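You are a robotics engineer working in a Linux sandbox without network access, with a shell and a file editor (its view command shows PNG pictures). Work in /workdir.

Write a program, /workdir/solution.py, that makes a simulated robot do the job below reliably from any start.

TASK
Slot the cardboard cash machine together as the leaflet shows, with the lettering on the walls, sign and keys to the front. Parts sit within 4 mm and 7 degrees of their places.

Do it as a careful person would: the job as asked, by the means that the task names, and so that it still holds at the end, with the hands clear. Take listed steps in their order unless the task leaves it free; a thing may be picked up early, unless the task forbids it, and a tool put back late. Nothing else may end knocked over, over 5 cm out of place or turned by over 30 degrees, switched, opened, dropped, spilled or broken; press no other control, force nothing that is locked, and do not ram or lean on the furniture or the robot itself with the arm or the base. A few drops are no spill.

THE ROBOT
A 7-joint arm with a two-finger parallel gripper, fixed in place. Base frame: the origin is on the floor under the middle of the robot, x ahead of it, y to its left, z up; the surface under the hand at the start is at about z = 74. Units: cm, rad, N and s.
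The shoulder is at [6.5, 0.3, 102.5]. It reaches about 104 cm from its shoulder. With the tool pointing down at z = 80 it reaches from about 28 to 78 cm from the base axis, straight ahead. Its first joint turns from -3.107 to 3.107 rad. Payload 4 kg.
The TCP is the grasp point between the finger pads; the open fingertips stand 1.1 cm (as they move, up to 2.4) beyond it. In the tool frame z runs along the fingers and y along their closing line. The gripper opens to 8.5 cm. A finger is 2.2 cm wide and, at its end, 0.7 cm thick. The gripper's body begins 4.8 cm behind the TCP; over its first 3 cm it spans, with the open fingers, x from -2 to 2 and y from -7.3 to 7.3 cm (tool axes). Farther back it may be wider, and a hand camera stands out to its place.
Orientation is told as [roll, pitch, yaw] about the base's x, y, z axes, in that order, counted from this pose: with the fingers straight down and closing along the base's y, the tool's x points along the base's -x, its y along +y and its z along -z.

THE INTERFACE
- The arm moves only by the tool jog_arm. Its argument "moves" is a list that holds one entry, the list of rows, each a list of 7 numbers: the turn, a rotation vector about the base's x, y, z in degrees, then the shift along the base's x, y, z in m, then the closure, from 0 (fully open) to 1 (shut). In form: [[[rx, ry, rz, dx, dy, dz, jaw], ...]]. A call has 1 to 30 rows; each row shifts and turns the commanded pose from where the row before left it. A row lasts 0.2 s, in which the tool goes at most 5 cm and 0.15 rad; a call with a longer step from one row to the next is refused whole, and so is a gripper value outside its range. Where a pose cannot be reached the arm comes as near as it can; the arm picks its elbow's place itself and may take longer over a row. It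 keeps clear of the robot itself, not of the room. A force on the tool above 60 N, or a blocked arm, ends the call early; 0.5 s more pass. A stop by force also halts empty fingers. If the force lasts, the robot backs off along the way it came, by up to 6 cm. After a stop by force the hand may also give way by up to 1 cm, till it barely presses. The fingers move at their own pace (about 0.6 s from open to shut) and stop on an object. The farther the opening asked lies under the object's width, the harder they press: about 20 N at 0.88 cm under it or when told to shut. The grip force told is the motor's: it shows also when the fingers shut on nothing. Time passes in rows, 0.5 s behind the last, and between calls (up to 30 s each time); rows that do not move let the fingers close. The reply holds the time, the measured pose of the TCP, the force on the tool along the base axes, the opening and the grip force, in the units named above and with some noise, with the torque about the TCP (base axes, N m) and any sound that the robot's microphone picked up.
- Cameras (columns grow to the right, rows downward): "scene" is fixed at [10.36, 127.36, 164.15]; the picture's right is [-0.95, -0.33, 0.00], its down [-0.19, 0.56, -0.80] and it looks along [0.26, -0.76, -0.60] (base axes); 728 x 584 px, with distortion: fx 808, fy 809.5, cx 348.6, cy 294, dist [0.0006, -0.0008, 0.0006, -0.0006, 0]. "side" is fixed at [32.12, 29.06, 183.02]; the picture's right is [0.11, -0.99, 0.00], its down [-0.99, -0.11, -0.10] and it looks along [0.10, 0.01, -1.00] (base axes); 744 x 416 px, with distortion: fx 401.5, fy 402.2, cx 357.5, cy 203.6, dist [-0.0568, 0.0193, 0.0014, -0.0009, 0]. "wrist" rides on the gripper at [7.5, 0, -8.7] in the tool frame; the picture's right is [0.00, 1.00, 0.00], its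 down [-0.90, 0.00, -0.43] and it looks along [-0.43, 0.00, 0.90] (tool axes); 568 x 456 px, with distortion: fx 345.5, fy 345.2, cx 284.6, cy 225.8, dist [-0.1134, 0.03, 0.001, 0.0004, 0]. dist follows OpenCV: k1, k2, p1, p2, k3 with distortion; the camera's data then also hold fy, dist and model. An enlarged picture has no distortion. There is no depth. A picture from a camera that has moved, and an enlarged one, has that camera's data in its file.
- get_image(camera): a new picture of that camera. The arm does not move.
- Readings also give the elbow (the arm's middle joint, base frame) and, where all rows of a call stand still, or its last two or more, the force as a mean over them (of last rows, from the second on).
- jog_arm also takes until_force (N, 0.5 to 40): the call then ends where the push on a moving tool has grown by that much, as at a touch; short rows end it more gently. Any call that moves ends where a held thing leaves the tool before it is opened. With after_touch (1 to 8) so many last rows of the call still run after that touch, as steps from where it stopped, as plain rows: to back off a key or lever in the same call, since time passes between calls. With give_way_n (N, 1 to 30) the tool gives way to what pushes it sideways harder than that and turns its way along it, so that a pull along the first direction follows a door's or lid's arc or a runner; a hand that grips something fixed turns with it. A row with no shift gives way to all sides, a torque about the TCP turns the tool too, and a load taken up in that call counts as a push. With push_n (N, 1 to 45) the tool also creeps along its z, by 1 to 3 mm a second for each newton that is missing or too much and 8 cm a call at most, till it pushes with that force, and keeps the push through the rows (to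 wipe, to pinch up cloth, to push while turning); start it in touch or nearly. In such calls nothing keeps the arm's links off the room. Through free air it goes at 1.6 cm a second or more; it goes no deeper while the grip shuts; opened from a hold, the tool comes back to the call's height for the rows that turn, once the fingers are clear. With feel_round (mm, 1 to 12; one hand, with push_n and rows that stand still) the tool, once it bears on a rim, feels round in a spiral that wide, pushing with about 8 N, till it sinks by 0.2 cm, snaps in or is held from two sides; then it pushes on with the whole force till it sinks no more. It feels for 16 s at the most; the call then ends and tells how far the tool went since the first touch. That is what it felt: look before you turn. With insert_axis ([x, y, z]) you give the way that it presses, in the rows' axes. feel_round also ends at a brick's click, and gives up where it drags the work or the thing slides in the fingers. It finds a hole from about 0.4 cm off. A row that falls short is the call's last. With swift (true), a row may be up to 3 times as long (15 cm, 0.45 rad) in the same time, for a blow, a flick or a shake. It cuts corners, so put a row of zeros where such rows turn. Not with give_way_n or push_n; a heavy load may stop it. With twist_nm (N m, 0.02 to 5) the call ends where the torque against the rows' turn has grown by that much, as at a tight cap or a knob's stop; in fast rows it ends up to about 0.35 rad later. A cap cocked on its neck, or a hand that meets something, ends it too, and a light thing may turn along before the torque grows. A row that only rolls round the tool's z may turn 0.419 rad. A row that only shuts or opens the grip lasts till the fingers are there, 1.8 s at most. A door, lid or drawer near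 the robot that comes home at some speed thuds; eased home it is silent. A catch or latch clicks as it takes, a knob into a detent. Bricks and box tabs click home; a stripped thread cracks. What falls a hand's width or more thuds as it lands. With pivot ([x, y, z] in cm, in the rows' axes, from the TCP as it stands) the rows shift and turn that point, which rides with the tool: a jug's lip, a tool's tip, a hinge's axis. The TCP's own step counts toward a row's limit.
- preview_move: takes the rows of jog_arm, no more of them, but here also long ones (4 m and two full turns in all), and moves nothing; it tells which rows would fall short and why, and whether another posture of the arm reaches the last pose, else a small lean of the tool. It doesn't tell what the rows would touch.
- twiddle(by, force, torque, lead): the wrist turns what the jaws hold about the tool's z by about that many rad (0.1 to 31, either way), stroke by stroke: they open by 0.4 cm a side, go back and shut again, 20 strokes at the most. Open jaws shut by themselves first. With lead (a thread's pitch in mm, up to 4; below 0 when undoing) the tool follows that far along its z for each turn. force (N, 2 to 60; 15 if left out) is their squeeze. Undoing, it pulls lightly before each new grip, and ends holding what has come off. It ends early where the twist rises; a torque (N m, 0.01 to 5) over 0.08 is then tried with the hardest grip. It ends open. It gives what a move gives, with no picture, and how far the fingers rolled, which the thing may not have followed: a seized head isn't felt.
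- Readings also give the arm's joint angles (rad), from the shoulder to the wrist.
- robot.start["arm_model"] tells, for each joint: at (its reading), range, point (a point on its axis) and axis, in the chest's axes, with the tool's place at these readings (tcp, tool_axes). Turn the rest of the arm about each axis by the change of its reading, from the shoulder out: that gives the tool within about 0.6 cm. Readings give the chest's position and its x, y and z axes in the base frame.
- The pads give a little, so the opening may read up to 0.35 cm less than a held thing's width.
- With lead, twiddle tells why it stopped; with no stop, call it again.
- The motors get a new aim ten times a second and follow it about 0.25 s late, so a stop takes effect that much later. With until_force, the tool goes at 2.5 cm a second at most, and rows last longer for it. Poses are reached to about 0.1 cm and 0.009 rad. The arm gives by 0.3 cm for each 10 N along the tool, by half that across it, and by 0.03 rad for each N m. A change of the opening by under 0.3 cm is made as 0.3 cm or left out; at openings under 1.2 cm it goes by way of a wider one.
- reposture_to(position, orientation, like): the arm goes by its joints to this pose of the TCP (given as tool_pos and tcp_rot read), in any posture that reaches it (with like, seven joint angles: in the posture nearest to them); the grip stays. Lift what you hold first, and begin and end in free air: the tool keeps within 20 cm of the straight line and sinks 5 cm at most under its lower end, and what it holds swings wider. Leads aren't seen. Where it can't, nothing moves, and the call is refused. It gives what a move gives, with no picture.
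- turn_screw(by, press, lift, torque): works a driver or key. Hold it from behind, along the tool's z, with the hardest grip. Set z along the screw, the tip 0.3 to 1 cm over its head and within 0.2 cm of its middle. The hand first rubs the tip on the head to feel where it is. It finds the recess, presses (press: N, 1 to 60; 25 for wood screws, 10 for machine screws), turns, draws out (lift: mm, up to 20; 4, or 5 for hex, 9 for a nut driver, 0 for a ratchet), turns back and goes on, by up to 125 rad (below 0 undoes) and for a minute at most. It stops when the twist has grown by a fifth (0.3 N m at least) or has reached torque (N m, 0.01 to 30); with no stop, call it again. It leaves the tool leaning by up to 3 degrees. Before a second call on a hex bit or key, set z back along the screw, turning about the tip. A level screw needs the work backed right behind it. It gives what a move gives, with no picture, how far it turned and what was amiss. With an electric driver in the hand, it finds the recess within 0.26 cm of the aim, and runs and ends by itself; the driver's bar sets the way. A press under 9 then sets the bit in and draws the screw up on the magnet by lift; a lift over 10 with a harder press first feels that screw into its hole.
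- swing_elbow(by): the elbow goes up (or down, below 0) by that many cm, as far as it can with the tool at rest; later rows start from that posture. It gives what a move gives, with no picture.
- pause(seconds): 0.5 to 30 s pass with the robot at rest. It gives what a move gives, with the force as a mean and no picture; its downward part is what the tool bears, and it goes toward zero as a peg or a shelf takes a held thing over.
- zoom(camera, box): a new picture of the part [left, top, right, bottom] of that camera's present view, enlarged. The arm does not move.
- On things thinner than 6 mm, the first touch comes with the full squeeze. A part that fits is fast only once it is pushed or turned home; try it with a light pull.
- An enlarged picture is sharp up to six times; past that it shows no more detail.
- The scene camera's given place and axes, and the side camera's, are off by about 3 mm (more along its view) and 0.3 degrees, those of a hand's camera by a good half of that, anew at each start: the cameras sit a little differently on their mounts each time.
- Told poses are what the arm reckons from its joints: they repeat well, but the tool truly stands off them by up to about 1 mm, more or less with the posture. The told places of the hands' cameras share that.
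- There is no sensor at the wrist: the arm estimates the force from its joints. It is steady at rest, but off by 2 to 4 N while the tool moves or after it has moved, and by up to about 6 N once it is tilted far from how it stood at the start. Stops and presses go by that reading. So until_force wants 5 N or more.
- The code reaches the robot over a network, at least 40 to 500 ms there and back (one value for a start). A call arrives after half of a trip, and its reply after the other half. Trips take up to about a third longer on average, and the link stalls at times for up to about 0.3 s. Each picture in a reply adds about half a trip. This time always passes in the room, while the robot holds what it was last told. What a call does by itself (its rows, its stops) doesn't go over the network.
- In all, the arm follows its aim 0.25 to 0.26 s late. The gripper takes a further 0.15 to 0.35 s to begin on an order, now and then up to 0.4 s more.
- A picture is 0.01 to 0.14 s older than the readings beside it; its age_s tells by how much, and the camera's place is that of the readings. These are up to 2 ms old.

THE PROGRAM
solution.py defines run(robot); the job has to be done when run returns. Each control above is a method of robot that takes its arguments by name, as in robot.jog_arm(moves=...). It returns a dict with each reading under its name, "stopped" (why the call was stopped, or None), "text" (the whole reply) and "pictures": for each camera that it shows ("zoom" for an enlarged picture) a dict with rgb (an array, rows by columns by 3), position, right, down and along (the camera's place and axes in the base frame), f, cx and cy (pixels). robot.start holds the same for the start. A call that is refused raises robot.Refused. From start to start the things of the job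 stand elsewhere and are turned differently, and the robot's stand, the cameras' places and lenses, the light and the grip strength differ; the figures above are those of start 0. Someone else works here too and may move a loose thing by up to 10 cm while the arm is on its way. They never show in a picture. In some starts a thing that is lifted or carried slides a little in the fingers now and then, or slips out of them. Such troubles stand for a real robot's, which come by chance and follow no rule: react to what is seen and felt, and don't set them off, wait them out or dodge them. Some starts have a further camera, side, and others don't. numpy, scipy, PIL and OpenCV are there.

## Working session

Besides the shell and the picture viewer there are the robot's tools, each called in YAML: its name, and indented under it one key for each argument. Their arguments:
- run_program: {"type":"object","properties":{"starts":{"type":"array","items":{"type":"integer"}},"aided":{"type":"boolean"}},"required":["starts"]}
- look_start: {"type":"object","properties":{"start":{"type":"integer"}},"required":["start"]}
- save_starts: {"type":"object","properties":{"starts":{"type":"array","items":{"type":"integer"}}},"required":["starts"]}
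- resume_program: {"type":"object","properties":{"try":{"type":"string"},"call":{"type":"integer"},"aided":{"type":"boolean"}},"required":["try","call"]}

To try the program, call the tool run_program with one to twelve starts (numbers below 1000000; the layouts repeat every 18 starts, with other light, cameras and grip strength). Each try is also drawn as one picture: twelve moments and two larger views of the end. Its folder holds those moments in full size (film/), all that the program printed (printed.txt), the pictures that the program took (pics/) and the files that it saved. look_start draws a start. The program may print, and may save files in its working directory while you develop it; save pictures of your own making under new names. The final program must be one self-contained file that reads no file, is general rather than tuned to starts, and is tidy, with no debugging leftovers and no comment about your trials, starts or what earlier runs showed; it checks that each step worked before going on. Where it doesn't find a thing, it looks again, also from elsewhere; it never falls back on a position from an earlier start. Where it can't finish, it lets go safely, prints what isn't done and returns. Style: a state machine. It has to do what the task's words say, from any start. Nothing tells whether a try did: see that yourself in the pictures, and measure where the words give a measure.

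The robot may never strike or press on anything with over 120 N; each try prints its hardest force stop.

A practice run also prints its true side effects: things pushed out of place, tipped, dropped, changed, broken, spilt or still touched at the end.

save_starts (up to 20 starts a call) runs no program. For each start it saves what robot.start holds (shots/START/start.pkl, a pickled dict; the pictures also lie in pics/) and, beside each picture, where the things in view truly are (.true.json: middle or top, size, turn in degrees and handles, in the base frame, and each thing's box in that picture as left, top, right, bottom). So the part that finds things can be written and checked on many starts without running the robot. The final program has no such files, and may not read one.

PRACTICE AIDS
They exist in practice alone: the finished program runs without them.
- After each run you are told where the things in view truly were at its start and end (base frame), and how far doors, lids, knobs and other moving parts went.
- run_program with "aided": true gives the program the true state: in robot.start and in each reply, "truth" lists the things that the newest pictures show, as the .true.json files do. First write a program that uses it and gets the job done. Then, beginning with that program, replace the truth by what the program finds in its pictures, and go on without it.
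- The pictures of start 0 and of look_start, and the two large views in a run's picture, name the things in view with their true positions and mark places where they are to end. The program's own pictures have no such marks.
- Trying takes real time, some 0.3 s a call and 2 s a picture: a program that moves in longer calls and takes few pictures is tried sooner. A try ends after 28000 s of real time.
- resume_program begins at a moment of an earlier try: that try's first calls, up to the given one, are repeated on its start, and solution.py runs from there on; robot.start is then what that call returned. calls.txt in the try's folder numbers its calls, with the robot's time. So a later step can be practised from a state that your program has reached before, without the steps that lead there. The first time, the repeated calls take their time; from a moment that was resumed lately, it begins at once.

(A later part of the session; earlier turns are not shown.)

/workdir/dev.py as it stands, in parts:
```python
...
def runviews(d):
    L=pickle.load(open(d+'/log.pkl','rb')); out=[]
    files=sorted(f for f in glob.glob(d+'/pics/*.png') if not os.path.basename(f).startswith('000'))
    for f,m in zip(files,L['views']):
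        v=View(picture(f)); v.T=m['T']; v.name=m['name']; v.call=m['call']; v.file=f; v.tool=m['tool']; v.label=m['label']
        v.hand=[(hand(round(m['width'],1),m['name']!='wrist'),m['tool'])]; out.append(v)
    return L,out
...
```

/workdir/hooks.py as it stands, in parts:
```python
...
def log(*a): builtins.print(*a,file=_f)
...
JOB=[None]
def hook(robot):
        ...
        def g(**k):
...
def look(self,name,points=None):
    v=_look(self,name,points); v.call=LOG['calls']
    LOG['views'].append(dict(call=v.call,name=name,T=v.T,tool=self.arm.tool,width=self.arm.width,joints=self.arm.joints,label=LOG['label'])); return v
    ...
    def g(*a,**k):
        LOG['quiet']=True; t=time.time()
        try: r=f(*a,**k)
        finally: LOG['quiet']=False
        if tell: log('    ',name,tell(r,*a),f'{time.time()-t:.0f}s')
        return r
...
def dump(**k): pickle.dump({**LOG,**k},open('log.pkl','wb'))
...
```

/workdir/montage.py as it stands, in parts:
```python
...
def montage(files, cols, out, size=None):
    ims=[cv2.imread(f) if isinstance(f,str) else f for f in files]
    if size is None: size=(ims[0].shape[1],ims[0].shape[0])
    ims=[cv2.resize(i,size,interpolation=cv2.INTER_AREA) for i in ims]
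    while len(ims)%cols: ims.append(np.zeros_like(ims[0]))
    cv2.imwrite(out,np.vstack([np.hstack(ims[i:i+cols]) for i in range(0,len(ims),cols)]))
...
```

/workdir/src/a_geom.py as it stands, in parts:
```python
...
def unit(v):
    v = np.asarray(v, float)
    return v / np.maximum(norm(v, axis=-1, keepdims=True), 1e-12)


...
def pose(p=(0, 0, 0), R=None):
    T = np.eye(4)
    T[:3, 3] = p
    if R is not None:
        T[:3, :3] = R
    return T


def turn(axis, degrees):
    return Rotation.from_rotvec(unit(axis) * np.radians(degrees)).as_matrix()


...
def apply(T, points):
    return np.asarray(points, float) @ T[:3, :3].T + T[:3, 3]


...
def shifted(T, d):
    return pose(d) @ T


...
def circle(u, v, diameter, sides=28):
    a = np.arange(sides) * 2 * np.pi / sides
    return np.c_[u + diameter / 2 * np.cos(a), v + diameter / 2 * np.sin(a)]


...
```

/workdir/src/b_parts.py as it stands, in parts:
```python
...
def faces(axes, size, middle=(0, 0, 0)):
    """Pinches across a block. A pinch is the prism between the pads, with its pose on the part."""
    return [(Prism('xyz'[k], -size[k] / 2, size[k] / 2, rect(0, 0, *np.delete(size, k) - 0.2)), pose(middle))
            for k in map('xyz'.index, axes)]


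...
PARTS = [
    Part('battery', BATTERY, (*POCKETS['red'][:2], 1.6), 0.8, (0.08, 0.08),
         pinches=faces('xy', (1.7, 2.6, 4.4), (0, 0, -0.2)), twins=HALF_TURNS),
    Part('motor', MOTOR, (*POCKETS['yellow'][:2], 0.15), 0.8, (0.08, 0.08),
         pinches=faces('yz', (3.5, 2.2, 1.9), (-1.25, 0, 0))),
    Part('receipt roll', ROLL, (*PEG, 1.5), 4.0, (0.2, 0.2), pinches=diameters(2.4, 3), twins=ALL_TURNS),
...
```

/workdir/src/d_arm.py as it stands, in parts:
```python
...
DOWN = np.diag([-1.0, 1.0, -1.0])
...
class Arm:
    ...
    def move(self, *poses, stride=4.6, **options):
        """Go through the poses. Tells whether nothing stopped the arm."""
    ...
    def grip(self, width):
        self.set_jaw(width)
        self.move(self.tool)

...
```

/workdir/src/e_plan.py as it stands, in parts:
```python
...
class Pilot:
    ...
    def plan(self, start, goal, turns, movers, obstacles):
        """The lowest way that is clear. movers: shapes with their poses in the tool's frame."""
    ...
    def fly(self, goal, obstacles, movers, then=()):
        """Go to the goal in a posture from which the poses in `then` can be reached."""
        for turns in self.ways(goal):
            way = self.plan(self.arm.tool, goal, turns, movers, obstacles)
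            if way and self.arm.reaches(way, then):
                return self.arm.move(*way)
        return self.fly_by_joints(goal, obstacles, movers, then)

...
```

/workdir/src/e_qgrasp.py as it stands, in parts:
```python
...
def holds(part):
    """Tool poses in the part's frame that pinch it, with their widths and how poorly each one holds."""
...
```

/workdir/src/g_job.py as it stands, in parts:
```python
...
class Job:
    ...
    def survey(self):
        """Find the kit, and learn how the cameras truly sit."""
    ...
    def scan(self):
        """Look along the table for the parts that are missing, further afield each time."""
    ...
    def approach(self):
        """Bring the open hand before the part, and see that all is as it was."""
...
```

```bash
cd /workdir && cat src/g_job.py
```

```text
# ----------------------------------------------------------------------------
# What is known of the work
# ----------------------------------------------------------------------------

class Bench:
    """The kit's pose, and each part's pose in the kit's frame, kept up to date by looking."""

    def __init__(self, arm, eyes):
        self.arm, self.eyes = arm, eyes
        self.kit = None
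        self.at = {p: p.rack for p in PARTS if p.rack is not None}
        self.fitted = []

    def bodies(self, *without, kit=None):
        """Everything that is known to stand on the table, with its pose."""
        kit = self.kit if kit is None else kit
        return [(shape, kit) for shape in (ROOM, CUTTING_MAT, FIXTURES, BASE)] \
            + [(p.shape, kit @ T) for p, T in self.at.items() if p not in without]

    def unracked(self):
        return [p for p, T in self.at.items() if p not in self.fitted and T is not p.rack]

    def set_scene_camera(self, views):
        fit = Fit(Group(racked()), self.kit, spread(0.4, 0.3, pivot=apply(inv(self.kit), views[0].eye)),
                  views, most=500)
        self.eyes.mounts['scene'] = inv(views[0].told) @ self.kit @ inv(fit.T) @ views[0].T

    def find(self, parts, views):
        """Search the views for parts whose poses are not known."""
        tints = [Tints(view, self.kit, self.bodies()) for view in views]
        for part in parts:
            T = search(part, tints, self.kit, self.bodies())
            if T is not None:
                self.at[part] = levelled(part.shape, inv(self.kit) @ T)

    def check_loose(self, view, without):
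        """Forget the loose parts that the view shows to be gone from their places."""
        tints = Tints(view, self.kit, self.bodies())
        for part in self.unracked():
            T, others = self.kit @ self.at[part], self.bodies(part)
            points = apply(T, thinned(part.shape.edges[:, 0], 60))
            if part is not without and view.sees(points, others).mean() > 0.8:
                fit = Fit(part.shape, T, spread(0.15, 2), [view], others, 120)
                if likeness(part.shape, fit, [tints]) < 0.45:
                    del self.at[part]

    def sight(self, part, view):
        """The part's pose as a close view shows it, or None if it is not there."""
        shape, T, others = part.shape, self.kit @ self.at[part], self.bodies(part)
        axes, upright = T[:3, :3].T @ self.kit[:3, :3], np.abs(self.at[part][2, :3]).max() > 0.9999
        if self.at[part] is part.rack:
            bases = [spread((0.25, 0.25, 0.06), (0.5, 0.2, 0.8))]
        else:
            bases = [spread((s, s, 0.06 if upright else 0.15), (0.2, 0.2, 8 * s) if upright else 8 * s, axes)
                     for s in (0.4, 0.15)]
        for basis in bases:
            fit = Fit(shape, T, basis, [view], others)
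            T = fit.T
        return T if likeness(shape, fit, [Tints(view, self.kit, others)]) > 0.5 else None

    def close_up(self, part, T):
        """Views of a part near its place, and the pose of the kit that they show there."""
        point = part.place[:3, 3] + part.shape.low[2] * Z
        points = np.vstack([apply(T, part.shape.corners),
                            apply(self.kit, point + 4 * np.vstack([X, -X, Y, -Y]) + part.ways[0][0])])
        wrist, scene = (self.eyes.look(name, points) for name in ('wrist', 'scene'))
        firm = [p for p in self.fitted if p.rack is not None and p.shape not in (ROLLER, CARD)]
        frame = Group([(BASE, np.eye(4)), *((p.shape, p.place) for p in firm)])
        others = [(p.shape, self.kit @ at) for p, at in self.at.items() if p not in (*firm, part)]
        others.append((part.shape, T))
        fit = Fit(frame, self.kit, spread((0.15, 0.15, 0.08), (0.08, 0.08, 0.15), pivot=point), [wrist], others, 500)
        if fit.support < 0.5:
            raise Setback('the machine is not where it was')
        aside = Fit(frame, fit.T, spread(0.2, 0.1, pivot=point), [scene], others, 500)
        scene.T = fit.T @ inv(aside.T) @ scene.T
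        return [wrist, scene] if aside.support > 0.6 and aside.count > 60 else [wrist], fit.T

    def seat(self, part, T, views, kit):
        """The kit's pose as it would be if the parts that take this one sat just in their places."""
        hosts = [p for p in self.fitted if p.name in part.hosts]
        if not hosts:
            return kit
        fit = Fit(Group((p.shape, p.place) for p in hosts), kit,
                  spread((0.05, 0.07, 0.03), (0.05, 0.05, 0.2), pivot=part.place[:3, 3]), views,
                  [*self.bodies(part, *hosts, kit=kit)[3:], (part.shape, T)], 400)
        return fit.T if fit.support > 0.5 else kit


def levelled(shape, T):
    """The pose made exact, if the shape lies nearly flat on what is under it."""
    k = np.abs(T[2, :3]).argmax()
    up = T[:3, k] * np.sign(T[2, k])
    flat = T @ np.eye(4)
    flat[:3, :3] = Rotation.align_vectors([Z], [up])[0].as_matrix() @ T[:3, :3]
    flat = resting(shape, flat[None])[0]
    return flat if up[2] > np.cos(np.radians(7)) and abs(flat[2, 3] - T[2, 3]) < 0.3 else T


def misplaced(part, T):
    """How far a pose in the kit's frame is from the part's place, as a share of what is allowed."""
    shift, _ = apart(part.place, T)
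    axis = {ROLL: 2, ROLLER: 1}.get(part.shape)
    angle = min(apart(part.place @ twin, T)[1] for twin in part.twins) if axis is None \
        else np.degrees(np.arccos(min(1, abs(T[axis, axis]))))
    return max(shift / 0.4, angle / 7)


# ----------------------------------------------------------------------------
# The job, as a state machine: each state does one step and names the next
# ----------------------------------------------------------------------------

PECKS = [(0, 0), (0, 1), (0, -1), (1, 0), (-1, 0), (1, 1), (-1, -1), (1, -1), (-1, 1),
         (0, 2), (0, -2), (2, 0), (-2, 0), (1, 2), (-1, -2), (-1, 2), (1, -2), (2, 1), (-2, -1), (2, -1), (-2, 1)]


class Job:
    def __init__(self, robot):
        self.robot, self.arm = robot, Arm(robot)
        self.eyes, self.pilot = Eyes(robot, self.arm), Pilot(self.arm)
        self.bench = Bench(self.arm, self.eyes)
        self.part = self.grasp = self.held = self.goal = None
        self.staging, self.setbacks, self.pecks = False, 0, []

    def run(self, state):
        while state:
            try:
                state = state()
            except (Setback, self.robot.Refused) as trouble:
                print(f'{self.part.name if self.part else "survey"}: {trouble}')
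                self.setbacks += 1
                state = self.recover if self.setbacks < 10 else None

    # Moving

    def vantage(self, point, distance, heading=180):
        """A pose for looking at a point of the kit."""
        kit = self.bench.kit
        ahead = np.degrees(np.arctan2(kit[1, 0], kit[0, 0]))
        return self.pilot.vantage(apply(kit, point), distance, ahead + heading, self.eyes.on_hand)

    def holding(self):
        return self.held is not None and self.arm.width > max(self.grasp.width - 0.45, 0.12)

    def check_hold(self):
        if not self.holding():
            raise Setback('it has slipped out of the fingers')

    def fly(self, goal, opening=OPEN, then=()):
        if self.held is None:
            self.arm.set_jaw(opening)
            movers = [(hand(round(opening, 1)), np.eye(4))]
        else:
            movers = [(hand(self.grasp.width), np.eye(4)), (self.part.shape, self.held)]
        if not self.pilot.fly(goal, Obstacles(self.bench.bodies()), movers, then):
            raise Setback('the arm was stopped on its way')

    def backed_off(self, tool, T):
        """The tool's pose drawn back until its fingers are clear of the part at the pose T."""
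        part = Obstacles([(self.part.shape, T)])
        poses = [tool @ pose((0, 0, -back)) for back in np.arange(1.0, 10, 0.5)]
        return next((P for P in poses if room(part, 0, [P]) >= 0.5), poses[-1]) @ pose((0, 0, -1.2))

    def foot(self):
        """The middle of the held part's underside when it is at its goal, in its own frame."""
        low = apply(pose(R=self.goal[:3, :3]), self.part.shape.corners)[:, 2].min()
        return self.goal[:3, :3].T @ (low * Z)

    def offset(self):
        """Where the held part's foot is, counted from its goal."""
        return apply(self.arm.tool @ self.held, self.foot()) - apply(self.goal, self.foot())

    def steer(self, offsets, **options):
        """Take the held part's foot through offsets from its goal. A slight turn is left as it is."""
        now = self.arm.tool @ self.held
        R = self.goal[:3, :3] if apart(now, self.goal)[1] > 0.3 else now[:3, :3]
        origin = apply(self.goal, self.foot()) - R @ self.foot()
        free = self.arm.move(*(pose(origin + d, R) @ inv(self.held) for d in offsets), **options)
        self.check_hold()
        return free

    # Finding the work

    def survey(self):
        """Find the kit, and learn how the cameras truly sit."""
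        bench, eyes = self.bench, self.eyes
        scene = eyes.look('scene') if self.setbacks else eyes.lenses['scene']
        fit = find_kit(scene)
        if fit.support < 0.6:
            raise Setback('the kit is not to be seen')
        bench.kit = pose(np.r_[fit.T[:2, 3], SURFACE - TABLE], turn(Z, np.degrees(unstep(fit.T)[5])))
        if self.arm.joints[1] < -0.3 or abs(self.arm.joints[2]) > 0.9:
            self.arm.reposture(self.vantage((-8, -15, 0), 40))
        sightings, pads = [], []
        for heading in (-90, 90, 180):
            self.fly(self.vantage((0, 0, 0), 27, heading))
            view = eyes.look('wrist', apply(bench.kit, BASE.corners))
            sightings.append((view, Fit(BASE, bench.kit, spread(0.6, 0.7), [view], most=500)))
        for prism in PADS.prisms:
            view = eyes.look('wrist', apply(self.arm.tool, Shape(prism).corners))
            view.hand = []
            basis = spread(0.3, 0.3, pivot=eyes.on_hand[:3, 3])
            pads.append((view, Fit(PADS, self.arm.tool, basis, [view]), self.arm.tool))
        if min(fit.support for _, fit in sightings) < 0.6:
            raise Setback('the base is not clearly seen')
        bench.kit, eyes.mounts['wrist'] = calibrate(sightings, bench.kit, pads)
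        bench.set_scene_camera([scene])
        return self.choose

    def choose(self):
        """Take up the next part of the leaflet."""
        left = [p for p in PARTS if p not in self.bench.fitted]
        if not left:
            return self.finish
        if left[0] is not self.part:
            self.part, self.setbacks = left[0], 0
        return self.plan if all(p in self.bench.at for p in left) else self.scan

    def scan(self):
        """Look along the table for the parts that are missing, further afield each time."""
        bench, views = self.bench, []
        for x, distance in ((-18, 31), (-4, 44), (-26, 44)):
            missing = [p for p in PARTS if p not in bench.at]
            if not missing:
                break
            stops = np.linspace(8, -42, 5) if x == -18 else np.linspace(-48, 42, 6)
            here = apply(inv(bench.kit), self.arm.tool[:3, 3])[1]
            for i, y in enumerate(stops if abs(here - stops[0]) < abs(here - stops[-1]) else stops[::-1]):
                self.fly(self.vantage((x, y, MAT), distance))
                views.append(self.eyes.look('wrist'))
                if i in (0, len(stops) - 1):
                    far = stops[np.argsort(-abs(stops - y))[[0, len(stops) // 2]]]
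                    views.append(self.eyes.look('scene', apply(bench.kit, [(x + u, v + w, 0) for u in (-9, 9)
                                                                           for v in far for w in (-5, 5)])))
            bench.find(missing, views)
        if self.part not in bench.at:
            raise Setback('it is nowhere to be seen')
        return self.plan

    # Taking a part

    def plan(self):
        """Choose a grasp that serves at the part's place too; failing that, one to set it down anew."""
        part, bench, chain = self.part, self.bench, self.arm.chain
        here, bodies = bench.kit @ bench.at[part], bench.bodies(part)
        places = [bench.kit @ part.place @ twin for twin in part.twins]
        takes = [here] + [tipped(chain, part, here)] * (bench.at[part] is part.rack and part.shape in (SIDE, BACK))
        best, least = None, np.inf
        for extra, (way, taken) in enumerate((w, t) for w in part.ways for t in takes):
            grasp = choose_grasp(chain, part, here, taken, places, way @ bench.kit[:3, :3].T, bodies)
            if grasp and grasp.cost + 0.3 * extra < least:
                best, least = grasp, grasp.cost + 0.3 * extra
            if least < 1.6:
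                break
        self.staging, self.grasp = best is None, best or self.regrasp(here, places, bodies)
        return self.approach

    def regrasp(self, here, places, bodies):
        """A grasp that sets the part down on a free spot from which it can be fitted."""
        part, kit, chain = self.part, self.bench.kit, self.arm.chain
        spots = grid(CUTTING_MAT.low + 4, CUTTING_MAT.high - 4, 1.0, MAT + 1)
        spot = spots[Obstacles(bodies[2:]).gaps(apply(kit, spots), 12.0).argmax()]
        lying = min(ATTITUDES, key=lambda R: norm(R[2] - here[2, :3]))
        for R in (np.eye(3), lying):
            for heading in range(0, 360, 45):
                stage = kit @ resting(part.shape, pose(spot, turn(Z, heading) @ R)[None])[0]
                if choose_grasp(chain, part, stage, stage, places, part.ways[0] @ kit[:3, :3].T, bodies):
                    grasp = choose_grasp(chain, part, here, here, [stage], np.array([0.5 * Z, 0 * Z]), bodies)
                    if grasp:
                        return grasp
        raise Setback('there is no way to take hold of it')

    def approach(self):
        """Bring the open hand before the part, and see that all is as it was."""
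        part, bench, grasp = self.part, self.bench, self.grasp
        here, tool = bench.kit @ bench.at[part], grasp.taken @ grasp.tool
        before = self.backed_off(tool, here)
        self.fly(self.arm.chain.within_reach(before, NEAREST - 0.5, FARTHEST + 0.2), grasp.opening,
                 [tool, shifted(tool, 2.5 * Z)])
        seen = bench.sight(part, self.eyes.look('wrist', apply(here, 1.15 * part.shape.corners)))
        loose = [p for p in bench.unracked() if p is not part]
        if loose:
            corners = np.vstack([apply(bench.kit @ bench.at[p], 1.3 * p.shape.corners) for p in loose])
            bench.check_loose(self.eyes.look('scene', corners), part)
        if seen is None:
            del bench.at[part]
        if seen is None or any(p not in bench.at for p in loose):
            raise Setback('something has been moved')
        shift, angle = apart(here, seen)
        if shift > 0.6 or angle > 6:
            bench.at[part] = inv(bench.kit) @ seen
            raise Setback('it has been shifted')
        grasp.taken = seen @ inv(here) @ grasp.taken
        return self.grip

    def grip(self):
        """Go in with care, shut the fingers, and check the width between them."""
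        arm, grasp = self.arm, self.grasp
        tool = grasp.taken @ grasp.tool
        back = -apply(inv(tool), arm.tool[:3, 3])[2]
        arm.move(tool @ pose((0, 0, 0.4 - back)))
        for goal in (tool @ pose((0, 0, -0.5)), tool):
            arm.move(goal, stride=0.45, until_force=7)
            if apart(arm.tool, goal)[0] > 0.35:
                raise Setback('the hand met something on its way in')
        arm.grip(0)
        if not -0.4 < arm.width - grasp.width < 0.25 or arm.width < 0.12:
            raise Setback('the fingers did not shut on it as they should')
        off = unstep(inv(tool) @ arm.tool) * (1, 0, 1, 0, 1, 0)
        self.held, self.goal, self.pecks = inv(grasp.tool @ step(off)), grasp.goal, list(PECKS)
        self.came_from = self.bench.at.pop(self.part)
        return self.carry

    def carry(self):
        """Lift the part out and bring it above its goal."""
        arm, grasp = self.arm, self.grasp
        up = grasp.taken[:3, 2] if self.came_from is self.part.rack else Z
        arm.move(shifted(arm.tool, 1.8 * up), stride=0.9)
        self.check_hold()
        tool = self.goal @ inv(self.held)
        hover = grasp.way[0] + HOVER * Z - self.part.shy * self.bench.kit[:3, 0]
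        self.fly(shifted(tool, hover), then=[shifted(tool, d) for d in grasp.way])
        self.check_hold()
        return self.insert if self.staging else self.align

    # Fitting it

    def align(self):
        """See how the part sits in the fingers and where its seat is."""
        part, bench, arm = self.part, self.bench, self.arm
        views, kit = bench.close_up(part, arm.tool @ self.held)
        T, hand_in_part = arm.tool @ self.held, inv(self.held)
        bodies = bench.bodies(kit=kit)[3:]
        axes, middle = hand_in_part[:3, :3], apply(hand_in_part, (0, 0, tip(self.grasp.width) - 0.8))
        loose = 1.0 if part.shape in (ROLL, DECK, ROLLER) else 0.25
        slid = Fit(part.shape, T, spread((0.45, 0.05, 0.45), (2 * loose, 5, 2 * loose), axes, middle), views, bodies)
        shift, angle = apart(T, slid.T)
        fit = Fit(part.shape, slid.T if shift > 0.2 or angle > 2 else T,
                  spread((0.1, 0.03, 0.08), (loose, 1, loose), axes, middle), views, bodies, 400)
        if fit.support < 0.5:
            raise Setback('it is not in the fingers as it was taken')
        self.held = inv(arm.tool) @ fit.T
        seat = bench.seat(part, fit.T, views, kit)
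        self.goal = pose(apply(seat, part.place[:3, 3]), (seat @ inv(bench.kit) @ self.grasp.goal)[:3, :3])
        if part.shape in (ROLL, ROLLER):
            axis = 2 if part.shape is ROLL else 1
            lean = Rotation.align_vectors([self.goal[:3, axis]], [fit.T[:3, axis]])[0].as_matrix()
            self.goal[:3, :3] = lean @ fit.T[:3, :3]
        return self.align_again if shift > 0.6 or angle > 4 else self.insert

    def align_again(self):
        """Set right a part that has slid in the fingers, and look once more."""
        if not self.pecks:
            raise Setback('it keeps sliding in the fingers')
        self.pecks.pop()
        self.steer([np.r_[self.offset()[:2], max(self.offset()[2], self.grasp.way[0, 2] + HOVER)]], stride=1)
        return self.align

    def line_up(self, aim, height):
        """Come down to just above a height, with the foot on its way."""
        target = along(self.grasp.way, height) + aim
        for _ in range(4):
            now = self.offset()
            if norm((now - target)[:2]) < 0.035 and abs(now[2] - height - 0.25) < 0.15:
                break
            over = [target + (0.25 + max(0.35, (now[2] - height - 0.25) / 2)) * Z]
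            self.steer(over + [target + 0.25 * Z], stride=0.5)

    def press(self, aim, height):
        """Lower the part along its way until it bears on something. Tells how high above its goal it is."""
        way, now = self.grasp.way, self.offset()[2]
        while True:
            heights = [now]
            while heights[-1] > -0.2 and len(heights) < 16:
                heights.append(heights[-1] - (0.15 if heights[-1] > height - 0.6 or heights[-1] < 0.7 else 0.3))
            self.steer([along(way, z) + aim for z in heights[1:]], until_force=6)
            now = self.offset()[2]
            if now > heights[-1] + 0.15 or heights[-1] <= -0.2:
                return now

    def insert(self):
        """Line the part up and lower it. Where it catches, try a little to each side."""
        entry = height = self.grasp.way[0, 2]
        while self.pecks:
            aim = self.bench.kit[:3, :3] @ np.r_[np.multiply(self.pecks.pop(0), self.part.play), 0]
            self.line_up(aim, height)
            stuck = self.press(aim, height)
            if stuck < min(0.25, 0.55 * entry) or self.staging:
                return self.release
            height = entry if stuck > entry - 0.6 else stuck
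            if len(self.pecks) % 4 == 0:
                self.steer([np.r_[self.offset()[:2], height + 0.5]])
                if height == entry:
                    self.pecks.insert(0, (0, 0))
                    self.pecks.pop()
                    return self.align
        raise Setback('it does not go in')

    def release(self):
        """Let go of the part and draw the hand back."""
        arm, T = self.arm, self.arm.tool @ self.held
        arm.move(shifted(arm.tool, 0.12 * Z))
        arm.grip(self.grasp.release)
        self.held = None
        self.bench.at[self.part] = inv(self.bench.kit) @ T
        arm.move(self.backed_off(arm.tool, T), stride=1.5)
        return self.plan if self.staging else self.verify

    def verify(self):
        """See that the part sits in its place."""
        part, bench = self.part, self.bench
        views, kit = bench.close_up(part, bench.kit @ bench.at[part])
        fit = Fit(part.shape, kit @ bench.at[part], spread(0.15, 1.5), views, bench.bodies(part, kit=kit)[3:])
        if fit.support < 0.45:
            del bench.at[part]
            raise Setback('it is not where it was let go')
        bench.at[part] = inv(kit) @ fit.T
        if misplaced(part, bench.at[part]) > 0.8:
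            raise Setback('it does not sit in its place')
        bench.fitted.append(part)
        return self.choose

    def recover(self):
        """After a setback: get the hand clear, and take the part up afresh."""
        arm = self.arm
        if self.bench.kit is None or self.part is None:
            return self.survey
        if self.holding():
            return None
        if self.held is None and arm.jaw == 1:
            arm.grip(self.grasp.opening)
        self.held = None
        arm.move(arm.tool @ pose((0, 0, -4)), stride=1.5)
        return self.choose

    def finish(self):
        self.fly(self.vantage((0, 0, 8), 38))
        return None
```

```bash
cd /workdir && cat hooks.py dev.py build.py montage.py; nproc; free -g
```

```text
import pickle,time,io,base64,zlib,traceback,builtins
np.set_printoptions(precision=2,suppress=True,linewidth=200,floatmode='fixed')
def show(T):
    d=unstep(T); return np.r_[d[:3],np.degrees(d[3:])]
LOG=dict(calls=0,views=[],fits=[],label='',t0=time.time(),states=[],sim=0,brief=[])
_f=open('dev.txt','w',buffering=1)
def log(*a): builtins.print(*a,file=_f)
def print(*a): builtins.print(*a); log('!!',*a)
JOB=[None]
def hook(robot):
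    def wrap(name):
        f=getattr(robot,name)
        def g(**k):
            t=time.time(); LOG['calls']+=name!='preview_move' or COUNT_PREVIEW
            try: r=f(**k)
            except robot.Refused as e: log('   REFUSED',name,e); raise
            if 'tool_pos' in r:
                LOG['sim']=r['t']; j=JOB[0]; off=''
                if j is not None and j.held is not None and j.goal is not None:
                    j.arm.note(r); off=f"off {j.bench.kit[:3,:3].T@j.offset()} rot {np.degrees(j.bench.kit[:3,:3].T@Rotation.from_matrix((j.arm.tool@j.held@inv(j.goal))[:3,:3]).as_rotvec())}"
                log(f"   {LOG['calls']} {name[:3]}",len(k['moves'][0]) if 'moves' in k else '',*[f'{x[:2]}={k[x]}' for x in k if x not in('moves','position','orientation','like')],'t',r['t'],off or r['tool_pos'],'F',r['contact_force'],'w',r['gripper_width'],*(('q',np.round(r['joint angles'],1).tolist()) if len(k.get('moves',[[0]*9])[0])>8 and 'until_force' not in k else ()),f'{time.time()-t:.0f}s',r['stopped'] or '',*[f'{x}:{r[x]}' for x in r if x not in KEYS0])
            elif name=='preview_move' and 'fall' in r['text']: log('   preview',len(k['moves'][0]),r['text'][:300])
            return r
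        setattr(robot,name,g)
    for n in ('jog_arm','reposture_to','preview_move','zoom','get_image','swing_elbow','pause'): wrap(n)
COUNT_PREVIEW=True
KEYS0={'stopped','text','t','tool_pos','tcp_rot','contact_force','torque','gripper_width','grip_force','joint angles','elbow','chest position','chest axes','pictures',"joints allow a turn about the tool's z of",'mean force'}
_look=Eyes.look
def look(self,name,points=None):
    v=_look(self,name,points); v.call=LOG['calls']
    LOG['views'].append(dict(call=v.call,name=name,T=v.T,tool=self.arm.tool,width=self.arm.width,joints=self.arm.joints,label=LOG['label'])); return v
Eyes.look=look
SHAPES={id(v):k for k,v in list(globals().items()) if isinstance(v,Shape)}
_fit=Fit.__init__
def fit(self,shape,guess,basis,views,*a,**k):
    _fit(self,shape,guess,basis,views,*a,**k); n=SHAPES.get(id(shape),'group'); calls=[getattr(v,'call',0) for v in views]
    if not LOG.get('quiet'):
        log('     fit',n,calls,show(inv(guess)@self.T),f'{self.support:.2f}',self.count,'sd',norm(self.doubt[:3],axis=1))
        LOG['fits'].append(dict(name=n,guess=guess,basis=basis,T=self.T,calls=calls,viewT=[v.T for v in views],label=LOG['label'],support=self.support,matches=[(getattr(m[0],'call',0),m[0].project(apply(self.T,m[1])).astype(np.float32),m[4].astype(np.float32)) for m in self.matches]))
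Fit.__init__=fit
def quiet(name,tell=None):
    f=globals()[name]
    def g(*a,**k):
        LOG['quiet']=True; t=time.time()
        try: r=f(*a,**k)
        finally: LOG['quiet']=False
        if tell: log('    ',name,tell(r,*a),f'{time.time()-t:.0f}s')
        return r
    globals()[name]=g
quiet('find_kit'); quiet('search',lambda r,p,t,kit,b:(p.name,None if r is None else show(inv(kit)@r)))
quiet('choose_grasp',lambda g,*a:g and f"c{g.cost:.2f} w{g.width} o{g.opening:.1f} r{g.release:.1f} tcp{g.tool[:3,3]} z{g.tool[:3,2]} cam{g.tool[:3,0]}")
_like=likeness
def likeness(shape,fit,tints):
    r=_like(shape,fit,tints)
    if not LOG.get('quiet'): log(f'     like {r:.2f}')
    return r
class P(pickle.Pickler):
    def persistent_id(self,o):
        if isinstance(o,Part): return ('part',o.name)
        if o is JOB[0].robot: return ('robot',0)
        if isinstance(o,np.ndarray):
            if o.size>20000: return ('none',0)
            for p in PARTS:
                if o is p.rack: return ('rack',p.name)
        if isinstance(o,type) and globals().get(o.__name__) is o and o.__name__ in('Job','Arm','Eyes','Pilot','Bench','Chain','View','Grasp'): return ('class',o.__name__)
def snapshot(j):
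    b=io.BytesIO(); P(b,protocol=2).dump(j); return zlib.compress(b.getvalue())
def restore(data,robot):
    PART={p.name:p for p in PARTS}
    class U(pickle.Unpickler):
        def persistent_load(self,i): return {'part':lambda:PART[i[1]],'robot':lambda:robot,'none':lambda:None,'rack':lambda:PART[i[1]].rack,'class':lambda:globals()[i[1]]}[i[0]]()
    return U(io.BytesIO(zlib.decompress(data))).load()
class Halt(BaseException): pass
def trace(name):
    f=getattr(Job,name)
    def g(self):
        JOB[0]=self; LOG['label']=f'{self.part.name if self.part else ""}:{name}'
        if name=='choose' and len(self.bench.fitted)>=LOG.get('upto',99): raise Halt
        if time.time()-LOG['t0']>LOG.get('limit',1e9): raise Halt
        log(f"== {LOG['label']} call {LOG['calls']} real {time.time()-LOG['t0']:.0f}")
        try: LOG['states'].append((LOG['calls'],LOG['label'],snapshot(self)))
        except Exception as e: log('snapshot failed',e)
        if name=='choose': dump()
        r=f(self)
        if name=='verify': log('     seated',self.part.name,show(inv(self.part.place)@self.bench.at[self.part]))
        return r
    setattr(Job,name,g)
for n in [n for n in 'survey choose scan plan approach grip carry align align_again insert release verify recover finish set_down put_back inspect give_up'.split() if hasattr(Job,n)]: trace(n)
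def dump(**k): pickle.dump({**LOG,**k},open('log.pkl','wb'))
def run(robot):
    hook(robot); LOG.update(OPTIONS)
    if 'state' in OPTIONS:
        j=restore(base64.b64decode(OPTIONS['state']),robot); state=getattr(j,OPTIONS['at']); LOG['calls']=OPTIONS['call']; LOG['state']=None
    else: j=Job(robot); state=j.survey
    JOB[0]=j
    try: j.run(state)
    except Halt: pass
    except Exception: print(traceback.format_exc()[-900:])
    finally: dump(kit=j.bench.kit,mounts=j.eyes.mounts)
    builtins.print('fitted',len(j.bench.fitted),'sim',LOG['sim'],'real',round(time.time()-LOG['t0']))
import pickle,glob,os,time,json
for f in sorted(glob.glob('/workdir/src/[a-y]_*.py')): exec(compile(open(f).read(),f,'exec'))
np.set_printoptions(precision=3,suppress=True,linewidth=200)
from montage import montage
def load(n):
    r,n=n.split('/'); return pickle.load(open(glob.glob(f'/workdir/runs/{r}*/{n}.pkl')[0],'rb'))
def show(T): 
    d=unstep(T); return np.r_[d[:3],np.degrees(d[3:])]
def draw(v,fits=(),shapes=()):
    im=np.ascontiguousarray(v.rgb[...,::-1]).clip(0,255).astype(np.uint8)
    for f in fits:
        for vv,p,px,n,w in f.matches:
            if vv is v:
                for q,ww in zip(v.project(apply(f.T,p)),w): cv2.circle(im,tuple(np.rint(q*16).astype(int)),14,(0,255,0) if ww>.15 else (0,0,255),-1,cv2.LINE_AA,4)
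    for s,T in shapes:
        P=apply(T,s.edges[:,0]); P=P[v.sees(P,[(s,T)])]
        for q in v.project(P): cv2.circle(im,tuple(np.rint(q*16).astype(int)),12,(255,255,0),-1,cv2.LINE_AA,4)
    return im
def ortho(views,o,u,v,ur,vr,s=40):
    import ortho as O
    return O.ortho([dict(rgb=w.rgb.clip(0,255).astype(np.uint8),w=w) for w in views],o,u,v,ur,vr,s,proj=lambda p,P:p['w'].project(P))
def picture(path):
    d=json.load(open(path[:-4]+'.json')); d['rgb']=cv2.imread(path)[...,::-1]; return d
def runviews(d):
    L=pickle.load(open(d+'/log.pkl','rb')); out=[]
    files=sorted(f for f in glob.glob(d+'/pics/*.png') if not os.path.basename(f).startswith('000'))
    for f,m in zip(files,L['views']):
        v=View(picture(f)); v.T=m['T']; v.name=m['name']; v.call=m['call']; v.file=f; v.tool=m['tool']; v.label=m['label']
        v.hand=[(hand(round(m['width'],1),m['name']!='wrist'),m['tool'])]; out.append(v)
    return L,out
NAMES={'battery':'red battery','motor':'yellow motor','receipt roll':'white receipt roll','card sleeve':'card sleeve','money':'play money bundle','key block':'key block'}
def truth(s):
    t={}
    for f in glob.glob(f'/workdir/shots/{s%18}/pics/*.true.json'):
        for x in json.load(open(f))['things']: t[x['name']]=x
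    return t
PART={p.name:p for p in PARTS}
import glob,sys,pickle,base64
# build.py            -> final;  build.py dev [upto=N] [limit=S] [from=RUN:label[:nth]]
src=''.join(open(f).read() for f in sorted(glob.glob('/workdir/src/[a-y]_*.py')))
if sys.argv[1:2]==['dev']:
    o={}
    for a in sys.argv[2:]:
        k,v=a.split('=')
        if k=='from':
            run,label,*n=v.split('/'); L=pickle.load(open(glob.glob(f'/workdir/runs/{run}')[0]+'/log.pkl','rb'))
            call,label,data=[s for s in L['states'] if s[1]==label][int(n[0]) if n else 0]
            o.update(state=base64.b64encode(data).decode(),at=label.split(':')[1],call=call); print('resume',run,'call',call)
        elif k=='tail': o['tail']=v
        else: o[k]=int(v)
    src+='\n\nOPTIONS='+repr(o)+'\n'+open('/workdir/hooks.py').read()+(open(o['tail']).read() if 'tail' in o else '')
else: src+=open('/workdir/src/z_run.py').read()
open('/workdir/solution.py','w').write(src)
compile(src,'solution.py','exec'); print(len(src.splitlines()),'lines')
import sys, cv2, numpy as np
def montage(files, cols, out, size=None):
    ims=[cv2.imread(f) if isinstance(f,str) else f for f in files]
    if size is None: size=(ims[0].shape[1],ims[0].shape[0])
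    ims=[cv2.resize(i,size,interpolation=cv2.INTER_AREA) for i in ims]
    while len(ims)%cols: ims.append(np.zeros_like(ims[0]))
    cv2.imwrite(out,np.vstack([np.hstack(ims[i:i+cols]) for i in range(0,len(ims),cols)]))
if __name__=='__main__':
    montage(sys.argv[3:],int(sys.argv[2]),sys.argv[1])
2
               total        used        free      shared  buff/cache   available
Mem:               3           0           3           0           0           3
Swap:              0           0           0
```

```bash
cd /workdir && ls runs runs/012_start0 && awk '/card sleeve:plan/{p=1} p' runs/012_start0/dev.txt | cut -c1-200 | head -70; echo; awk '/card sleeve:plan/{p=1} p' runs/012_start5/dev.txt | cut -c1-200 | head -70; cat runs/012_start5/printed.txt | cut -c1-400 | head -20
```

```text
runs:
002_start0
003_start0
004_start0
005_start0
006_start0
007_start0
008_start0
009_start0
010_start0
011_start0
011_start1
011_start10
011_start11
011_start12
011_start13
011_start14
011_start16
011_start17
011_start3
011_start7
011_start8
012_start0
012_start5

runs/012_start0:
calls.txt
dev.txt
film
film.png
log.pkl
pics
printed.txt
solution.py
== card sleeve:plan call 208 real 490
     choose_grasp c0.71 w1.8 o2.8 r2.9 tcp[-0.02  0.00  2.12] z[-0.00  0.00 -1.00] cam[ 1.00  0.00 -0.00] 1s
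== card sleeve:approach call 208 real 491
   210 jog 13 t 245.0 [34.51, 4.77, 84.76] F [-0.9, -0.1, 1.4] w 2.79 q [0.3, 0.3, 0.2, 2.3, -0.1, 0.5, -0.6] 3s 
     fit SLEEVE [211] [-0.02 -0.07  0.09  0.05  0.03  0.51] 0.92 167 sd [0.01 0.00 0.03]
     fit SLEEVE [211] [ 0.03  0.00  0.05  0.11  0.04 -0.05] 0.95 165 sd [0.01 0.00 0.03]
     like 0.90
     fit MONEY [212] [-0.00 -0.07  0.02  0.10 -0.12 -0.23] 0.99 120 sd [0.02 0.09 0.09]
     like 1.05
     fit KEYS [212] [-0.09  0.07  0.08  0.06  0.07  0.39] 0.98 120 sd [0.02 0.11 0.09]
     like 1.06
== card sleeve:grip call 212 real 497
   213 jog 1 t 246.1 [34.4, 4.77, 84.35] F [-0.8, -1.2, -0.2] w 2.79 1s 
   214 jog 10 un=7 t 248.7 [34.36, 4.59, 80.28] F [-0.7, -0.5, 1.9] w 2.79 2s 
   215 jog 2 un=7 t 249.8 [34.44, 4.62, 79.71] F [-1.4, -1.5, 1.8] w 2.79 2s 
   216 jog 1 t 251.0 [34.45, 4.6, 79.74] F [-1.4, -1.0, 0.8] w 1.76 2s 

== card sleeve:plan call 185 real 444
     choose_grasp c0.69 w1.8 o2.8 r2.9 tcp[-0.02  0.00  2.62] z[-0.00  0.00 -1.00] cam[-1.00  0.00  0.00] 1s
== card sleeve:approach call 185 real 445
   187 jog 13 t 234.8 [37.06, 2.04, 84.85] F [0.6, -0.9, 1.1] w 2.76 q [0.4, 0.4, 0.4, 2.2, -0.3, 0.6, -1.4] 3s 
     fit SLEEVE [188] [-0.05  0.14  0.06 -0.00  0.05  0.23] 0.99 164 sd [0.01 0.00 0.03]
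     fit SLEEVE [188] [-0.01  0.00  0.01  0.01  0.05  0.00] 0.99 164 sd [0.01 0.00 0.03]
     like 0.89
     fit MONEY [189] [ 0.01  0.05 -0.04  0.78  0.28  0.07] 0.99 120 sd [0.05 0.05 0.12]
     like 1.14
     fit KEYS [189] [ 0.02 -0.00 -0.02 -1.29  2.65 -0.21] 0.97 120 sd [0.03 0.08 0.12]
     like 1.12
== card sleeve:grip call 189 real 452
   190 jog 1 t 236.4 [36.86, 1.96, 84.39] F [0.6, -0.1, 1.3] w 2.76 1s 
   191 jog 9 un=7 t 238.9 [36.93, 1.86, 80.75] F [-0.1, -0.5, 1.6] w 2.76 3s 
   192 jog 2 un=7 t 240.0 [36.76, 1.82, 80.21] F [0.1, -0.4, 1.3] w 2.76 2s 
   193 jog 1 t 241.3 [36.77, 1.89, 80.24] F [0.2, -1.1, 1.0] w 1.52 2s 
== card sleeve:carry call 193 real 460
   194 jog 2 t 242.3 off [-15.66 -20.73   0.85] rot [ -0.08  -0.07 -94.29] F [-0.3, -0.6, -1.0] w 1.45 3s  heard:crack
   196 jog 19 t 247.2 off [0.05 0.05 2.02] rot [-0.11  0.01 -0.20] F [0.2, 0.7, 0.9] w 1.45 q [0.5, 0.7, 0.0, 1.6, -0.0, 0.9, -0.4] 8s 
== card sleeve:align call 196 real 471
     fit group [197] [ 0.10 -0.06  0.10  0.00 -0.01  0.04] 0.99 132 sd [0.01 0.01 0.01]
     fit group [198] [-0.14  0.09 -0.10 -0.17  0.05 -0.15] 0.98 252 sd [0.03 0.05 0.07]
     fit SLEEVE [197, 198] [ 0.37 -0.03 -0.52  0.39  0.84  0.49] 0.70 301 sd [0.01 0.00 0.01]
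     fit SLEEVE [197, 198] [-0.00 -0.01  0.00  0.06 -0.02  0.10] 0.71 301 sd [0.01 0.00 0.01]
== card sleeve:align_again call 198 real 474
   199 jog 1 t 249.6 off [-0.33  0.09  1.98] rot [-0.33 -0.12 -0.12] F [-0.3, 0.3, -0.5] w 1.45 3s 
== card sleeve:align call 199 real 477
     fit group [200] [ 0.12 -0.06  0.13 -0.01 -0.01  0.03] 0.99 142 sd [0.01 0.01 0.01]
     fit group [201] [-0.16  0.09 -0.14 -0.16  0.05 -0.14] 0.98 246 sd [0.03 0.05 0.07]
     fit SLEEVE [200, 201] [ 0.23 -0.04 -0.23  0.32 -1.32 -0.08] 0.69 324 sd [0.01 0.00 0.01]
     fit SLEEVE [200, 201] [-0.00  0.00 -0.00  0.01 -0.01 -0.01] 0.69 323 sd [0.01 0.00 0.01]
== card sleeve:insert call 201 real 480
   202 jog 2 t 252.1 off [-0.14  0.11  1.02] rot [ 0.13 -0.23 -0.15] F [-0.5, -0.6, 0.8] w 1.45 3s 
   203 jog 2 t 253.2 off [-0.01  0.04  1.09] rot [ 0.14 -0.12 -0.15] F [0.1, -0.4, 1.0] w 1.45 3s 
   204 jog 2 t 254.3 off [ 0.06 -0.05  1.04] rot [ 0.13 -0.23 -0.15] F [0.1, -0.6, 1.7] w 1.45 2s 
   205 jog 2 t 255.4 off [-0.10  0.00  1.08] rot [-0.15  0.29 -0.15] F [0.2, -0.4, 1.3] w 1.45 2s 
   206 jog 9 un=6 t 258.2 off [-0.01  0.07 -0.04] rot [ 0.14 -0.23  0.38] F [-1.5, -0.1, 1.5] w 1.45 5s stopped in row 9: the force on the tool changed by as much as was asked; the commanded pose now 
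== card sleeve:release call 206 real 495
   207 jog 1 t 259.1 off [0.02 0.05 0.08] rot [ 0.02 -0.23  0.37] F [-1.0, -0.1, 0.2] w 1.45 2s 
   208 jog 1 t 260.3 off [0.02 0.05 0.09] rot [ 0.02 -0.23  0.37] F [-1.0, -0.1, 0.3] w 2.88 2s 
   209 jog 3 t 261.8 [53.01, 22.39, 85.85] F [-0.1, -0.4, -1.6] w 2.88 2s 
motor: it does not sit in its place
fitted 3 sim 261.8 real 502
```

View /workdir/start0/pics/000_scene.png

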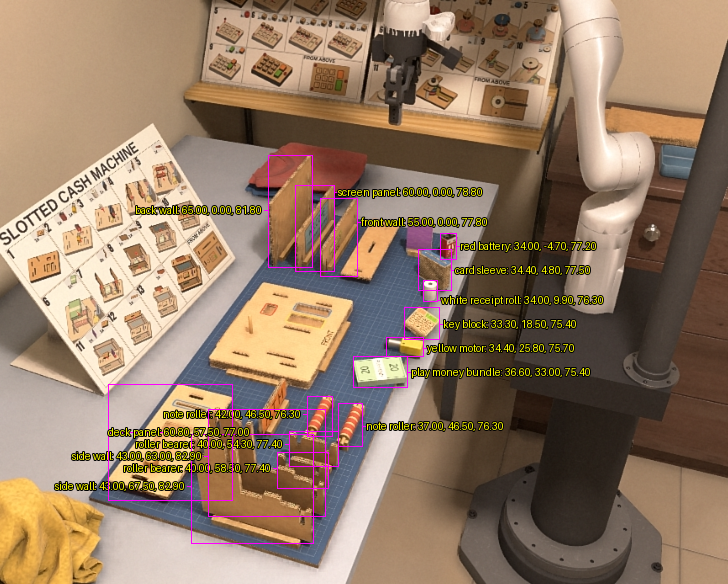

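```bash
cd /workdir && tail -30 runs/012_start5/calls.txt | cut -c1-250; cat > t12.py <<'E'
from dev import *
import sys
def fits(run,calls,out,cols=3,size=(640,512),raw=False):
    L,V=runviews(run); ims=[]
    for c in calls:
        v=next(v for v in V if v.call==c)
        im=np.ascontiguousarray(cv2.imread(v.file))
        if not raw:
            last={}
            for f in L['fits']:
                for cc,px,w in f['matches']:
                    if cc==c: last[f['name']]=(px,w)
            for px,w in last.values():
                for q,ww in zip(px,w): cv2.circle(im,tuple(np.rint(q*16).astype(int)),14,(0,255,0) if ww>.15 else (0,0,255),-1,cv2.LINE_AA,4)
        cv2.putText(im,f'{c} {v.label}',(5,18),0,0.6,(255,255,0),2)
        ims.append(im)
    montage(ims,cols,out,size)
if __name__=='__main__':
    a=[x for x in sys.argv[2:] if x!='raw']
    fits('runs/'+sys.argv[1],[int(x) for x in a],'v/o.png',cols=2 if len(a) in(2,4) else min(3,len(a)),raw='raw' in sys.argv)
E
python t12.py 012_start5 188 197 198 200
```

```text
180 225.4 s jog_arm
181 226.3 s jog_arm
182 228.4 s jog_arm
183 229.9 s jog_arm
184 230.1 s zoom
185 230.3 s zoom
186 231.5 s preview_move
187 234.8 s jog_arm
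188 234.9 s zoom
189 235.3 s zoom
190 236.4 s jog_arm
191 238.9 s jog_arm
192 240.0 s jog_arm
193 241.3 s jog_arm
194 242.3 s jog_arm
195 242.6 s preview_move
196 247.2 s jog_arm
197 247.4 s zoom
198 247.7 s zoom
199 249.6 s jog_arm
200 249.8 s zoom
201 250.0 s zoom
202 252.1 s jog_arm
203 253.2 s jog_arm
204 254.3 s jog_arm
205 255.4 s jog_arm
206 258.2 s jog_arm
207 259.1 s jog_arm
208 260.3 s jog_arm
209 261.8 s jog_arm
```

View /workdir/v/o.png

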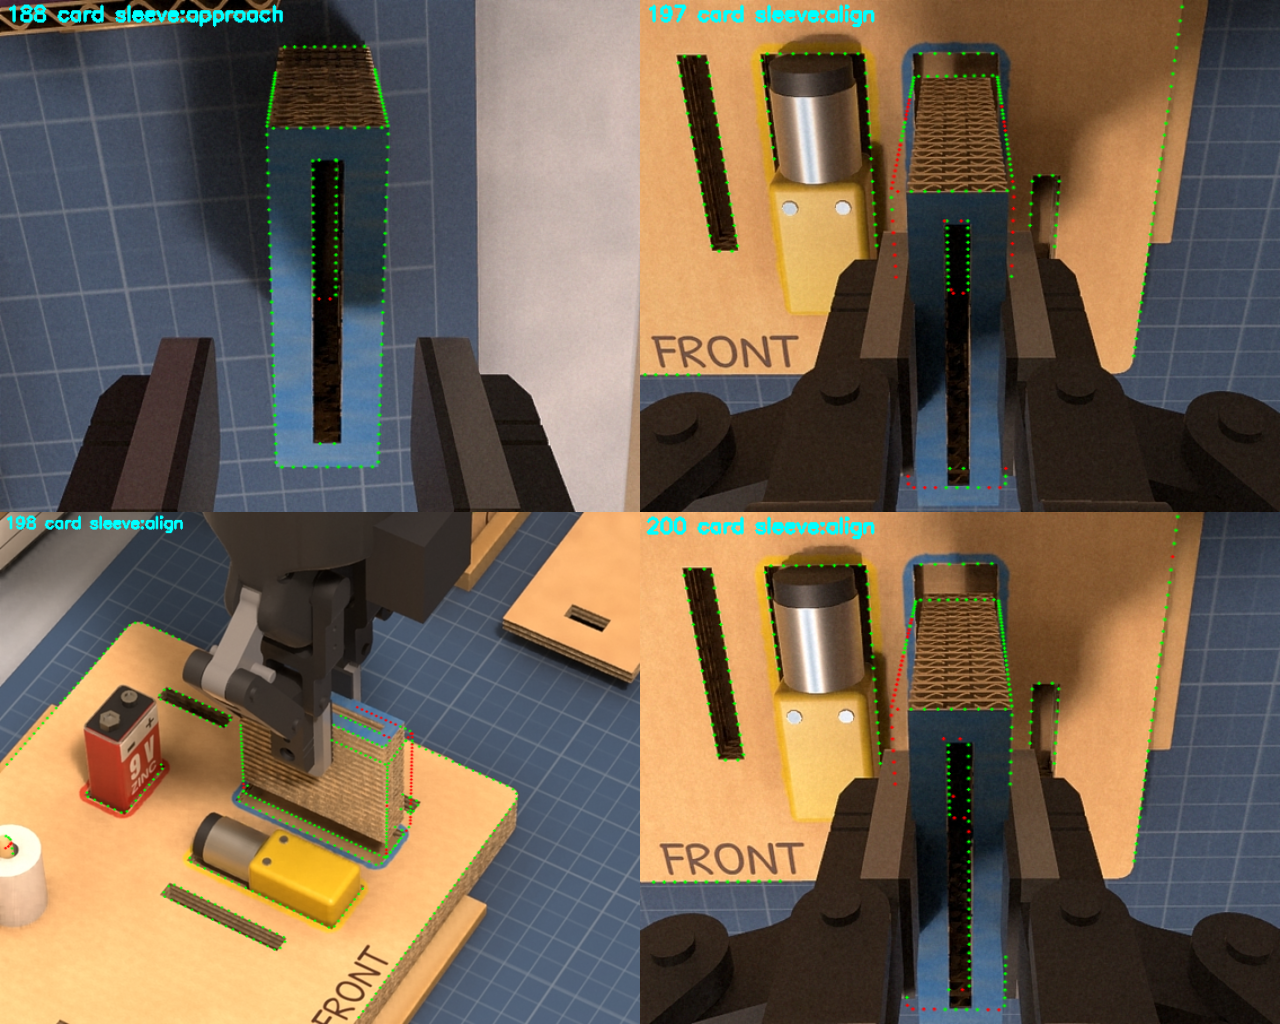

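```bash
cd /workdir && sed -i "s/'w',r\['gripper_width'\],/'w',r['gripper_width'],r['grip_force'],/" hooks.py && cat > x3.py <<'E'
def run(robot):
    hook(robot); j=Job(robot); JOB[0]=j; arm=j.arm
    j.survey(); j.part=PARTS[3]; j.scan(); part=j.part
    # sleeve across its length
    for axes in ('x','y'):
        part.pinches=faces(axes,(6.2,1.8,5.4)); holds.cache_clear()
        j.plan(); j.approach(); g=j.grasp; tool=g.taken@g.tool
        arm.move(tool@pose((0,0,-0.5)),stride=1); arm.move(tool)
        if axes=='x':
            for w in (6.2,6.1,5.9,0):
                arm.grip(w); arm.move(arm.tool); log('asked',w); arm.move(shifted(arm.tool,(0,0,1))); arm.move(shifted(arm.tool,(0,0,-.97))); arm.grip(7)
            arm.move(shifted(arm.tool,(0,0,6)))
        else:
            for w in (1.85,1.75,1.65,1.55,1.4,1.2,0):
                arm.grip(w); arm.move(arm.tool); log('asked',w); arm.move(shifted(arm.tool,(0,0,1))); j.eyes.look('scene',apply(g.taken,1.5*part.shape.corners)); arm.move(shifted(arm.tool,(0,0,-.97))); arm.grip(2.6)
            arm.move(shifted(arm.tool,(0,0,6)))
    T=pose(apply(j.bench.kit,(0,0,12)),turn(Z,180)@DOWN); j.fly(T)
    rng=np.random.default_rng(1); t=unit(np.cross(Z,T[:3,3]))
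    for name,e,yaw in (('v.35',.35*Z,0),('v1.5',1.5*Z,0),('v1.5t.8',1.5*Z+.8*t,0),('v1.5t.8y2',1.5*Z+.8*t,2),('v.7t.4',.7*Z+.4*t,0),('none',0*Z,0)):
        E=[]
        for i in range(11):
            c=np.r_[rng.normal(size=2)*.1,0]; A=arm.tool; G=shifted(A,c)
            arm.move(*([pose(G[:3,3]+e,turn(Z,yaw)@G[:3,:3])]*2 if e.any() else []),G,stride=.8)
            E.append(np.r_[(arm.tool-G)[:3,3],np.degrees(Rotation.from_matrix(arm.tool[:3,:3]@A[:3,:3].T).as_rotvec())])
        log('##',name,'sd',np.sqrt(np.mean(np.square(E[1:]),0)))
        for d in (.3,.3,.9):
            A=arm.tool; arm.move(shifted(A,-d*Z),stride=.15,until_force=6); log('##   down',d,(arm.tool-A)[:3,3])
        arm.move(shifted(arm.tool,1.5*Z))
    dump()
E
python build.py dev tail=x3.py
```

```text
1867 lines
```

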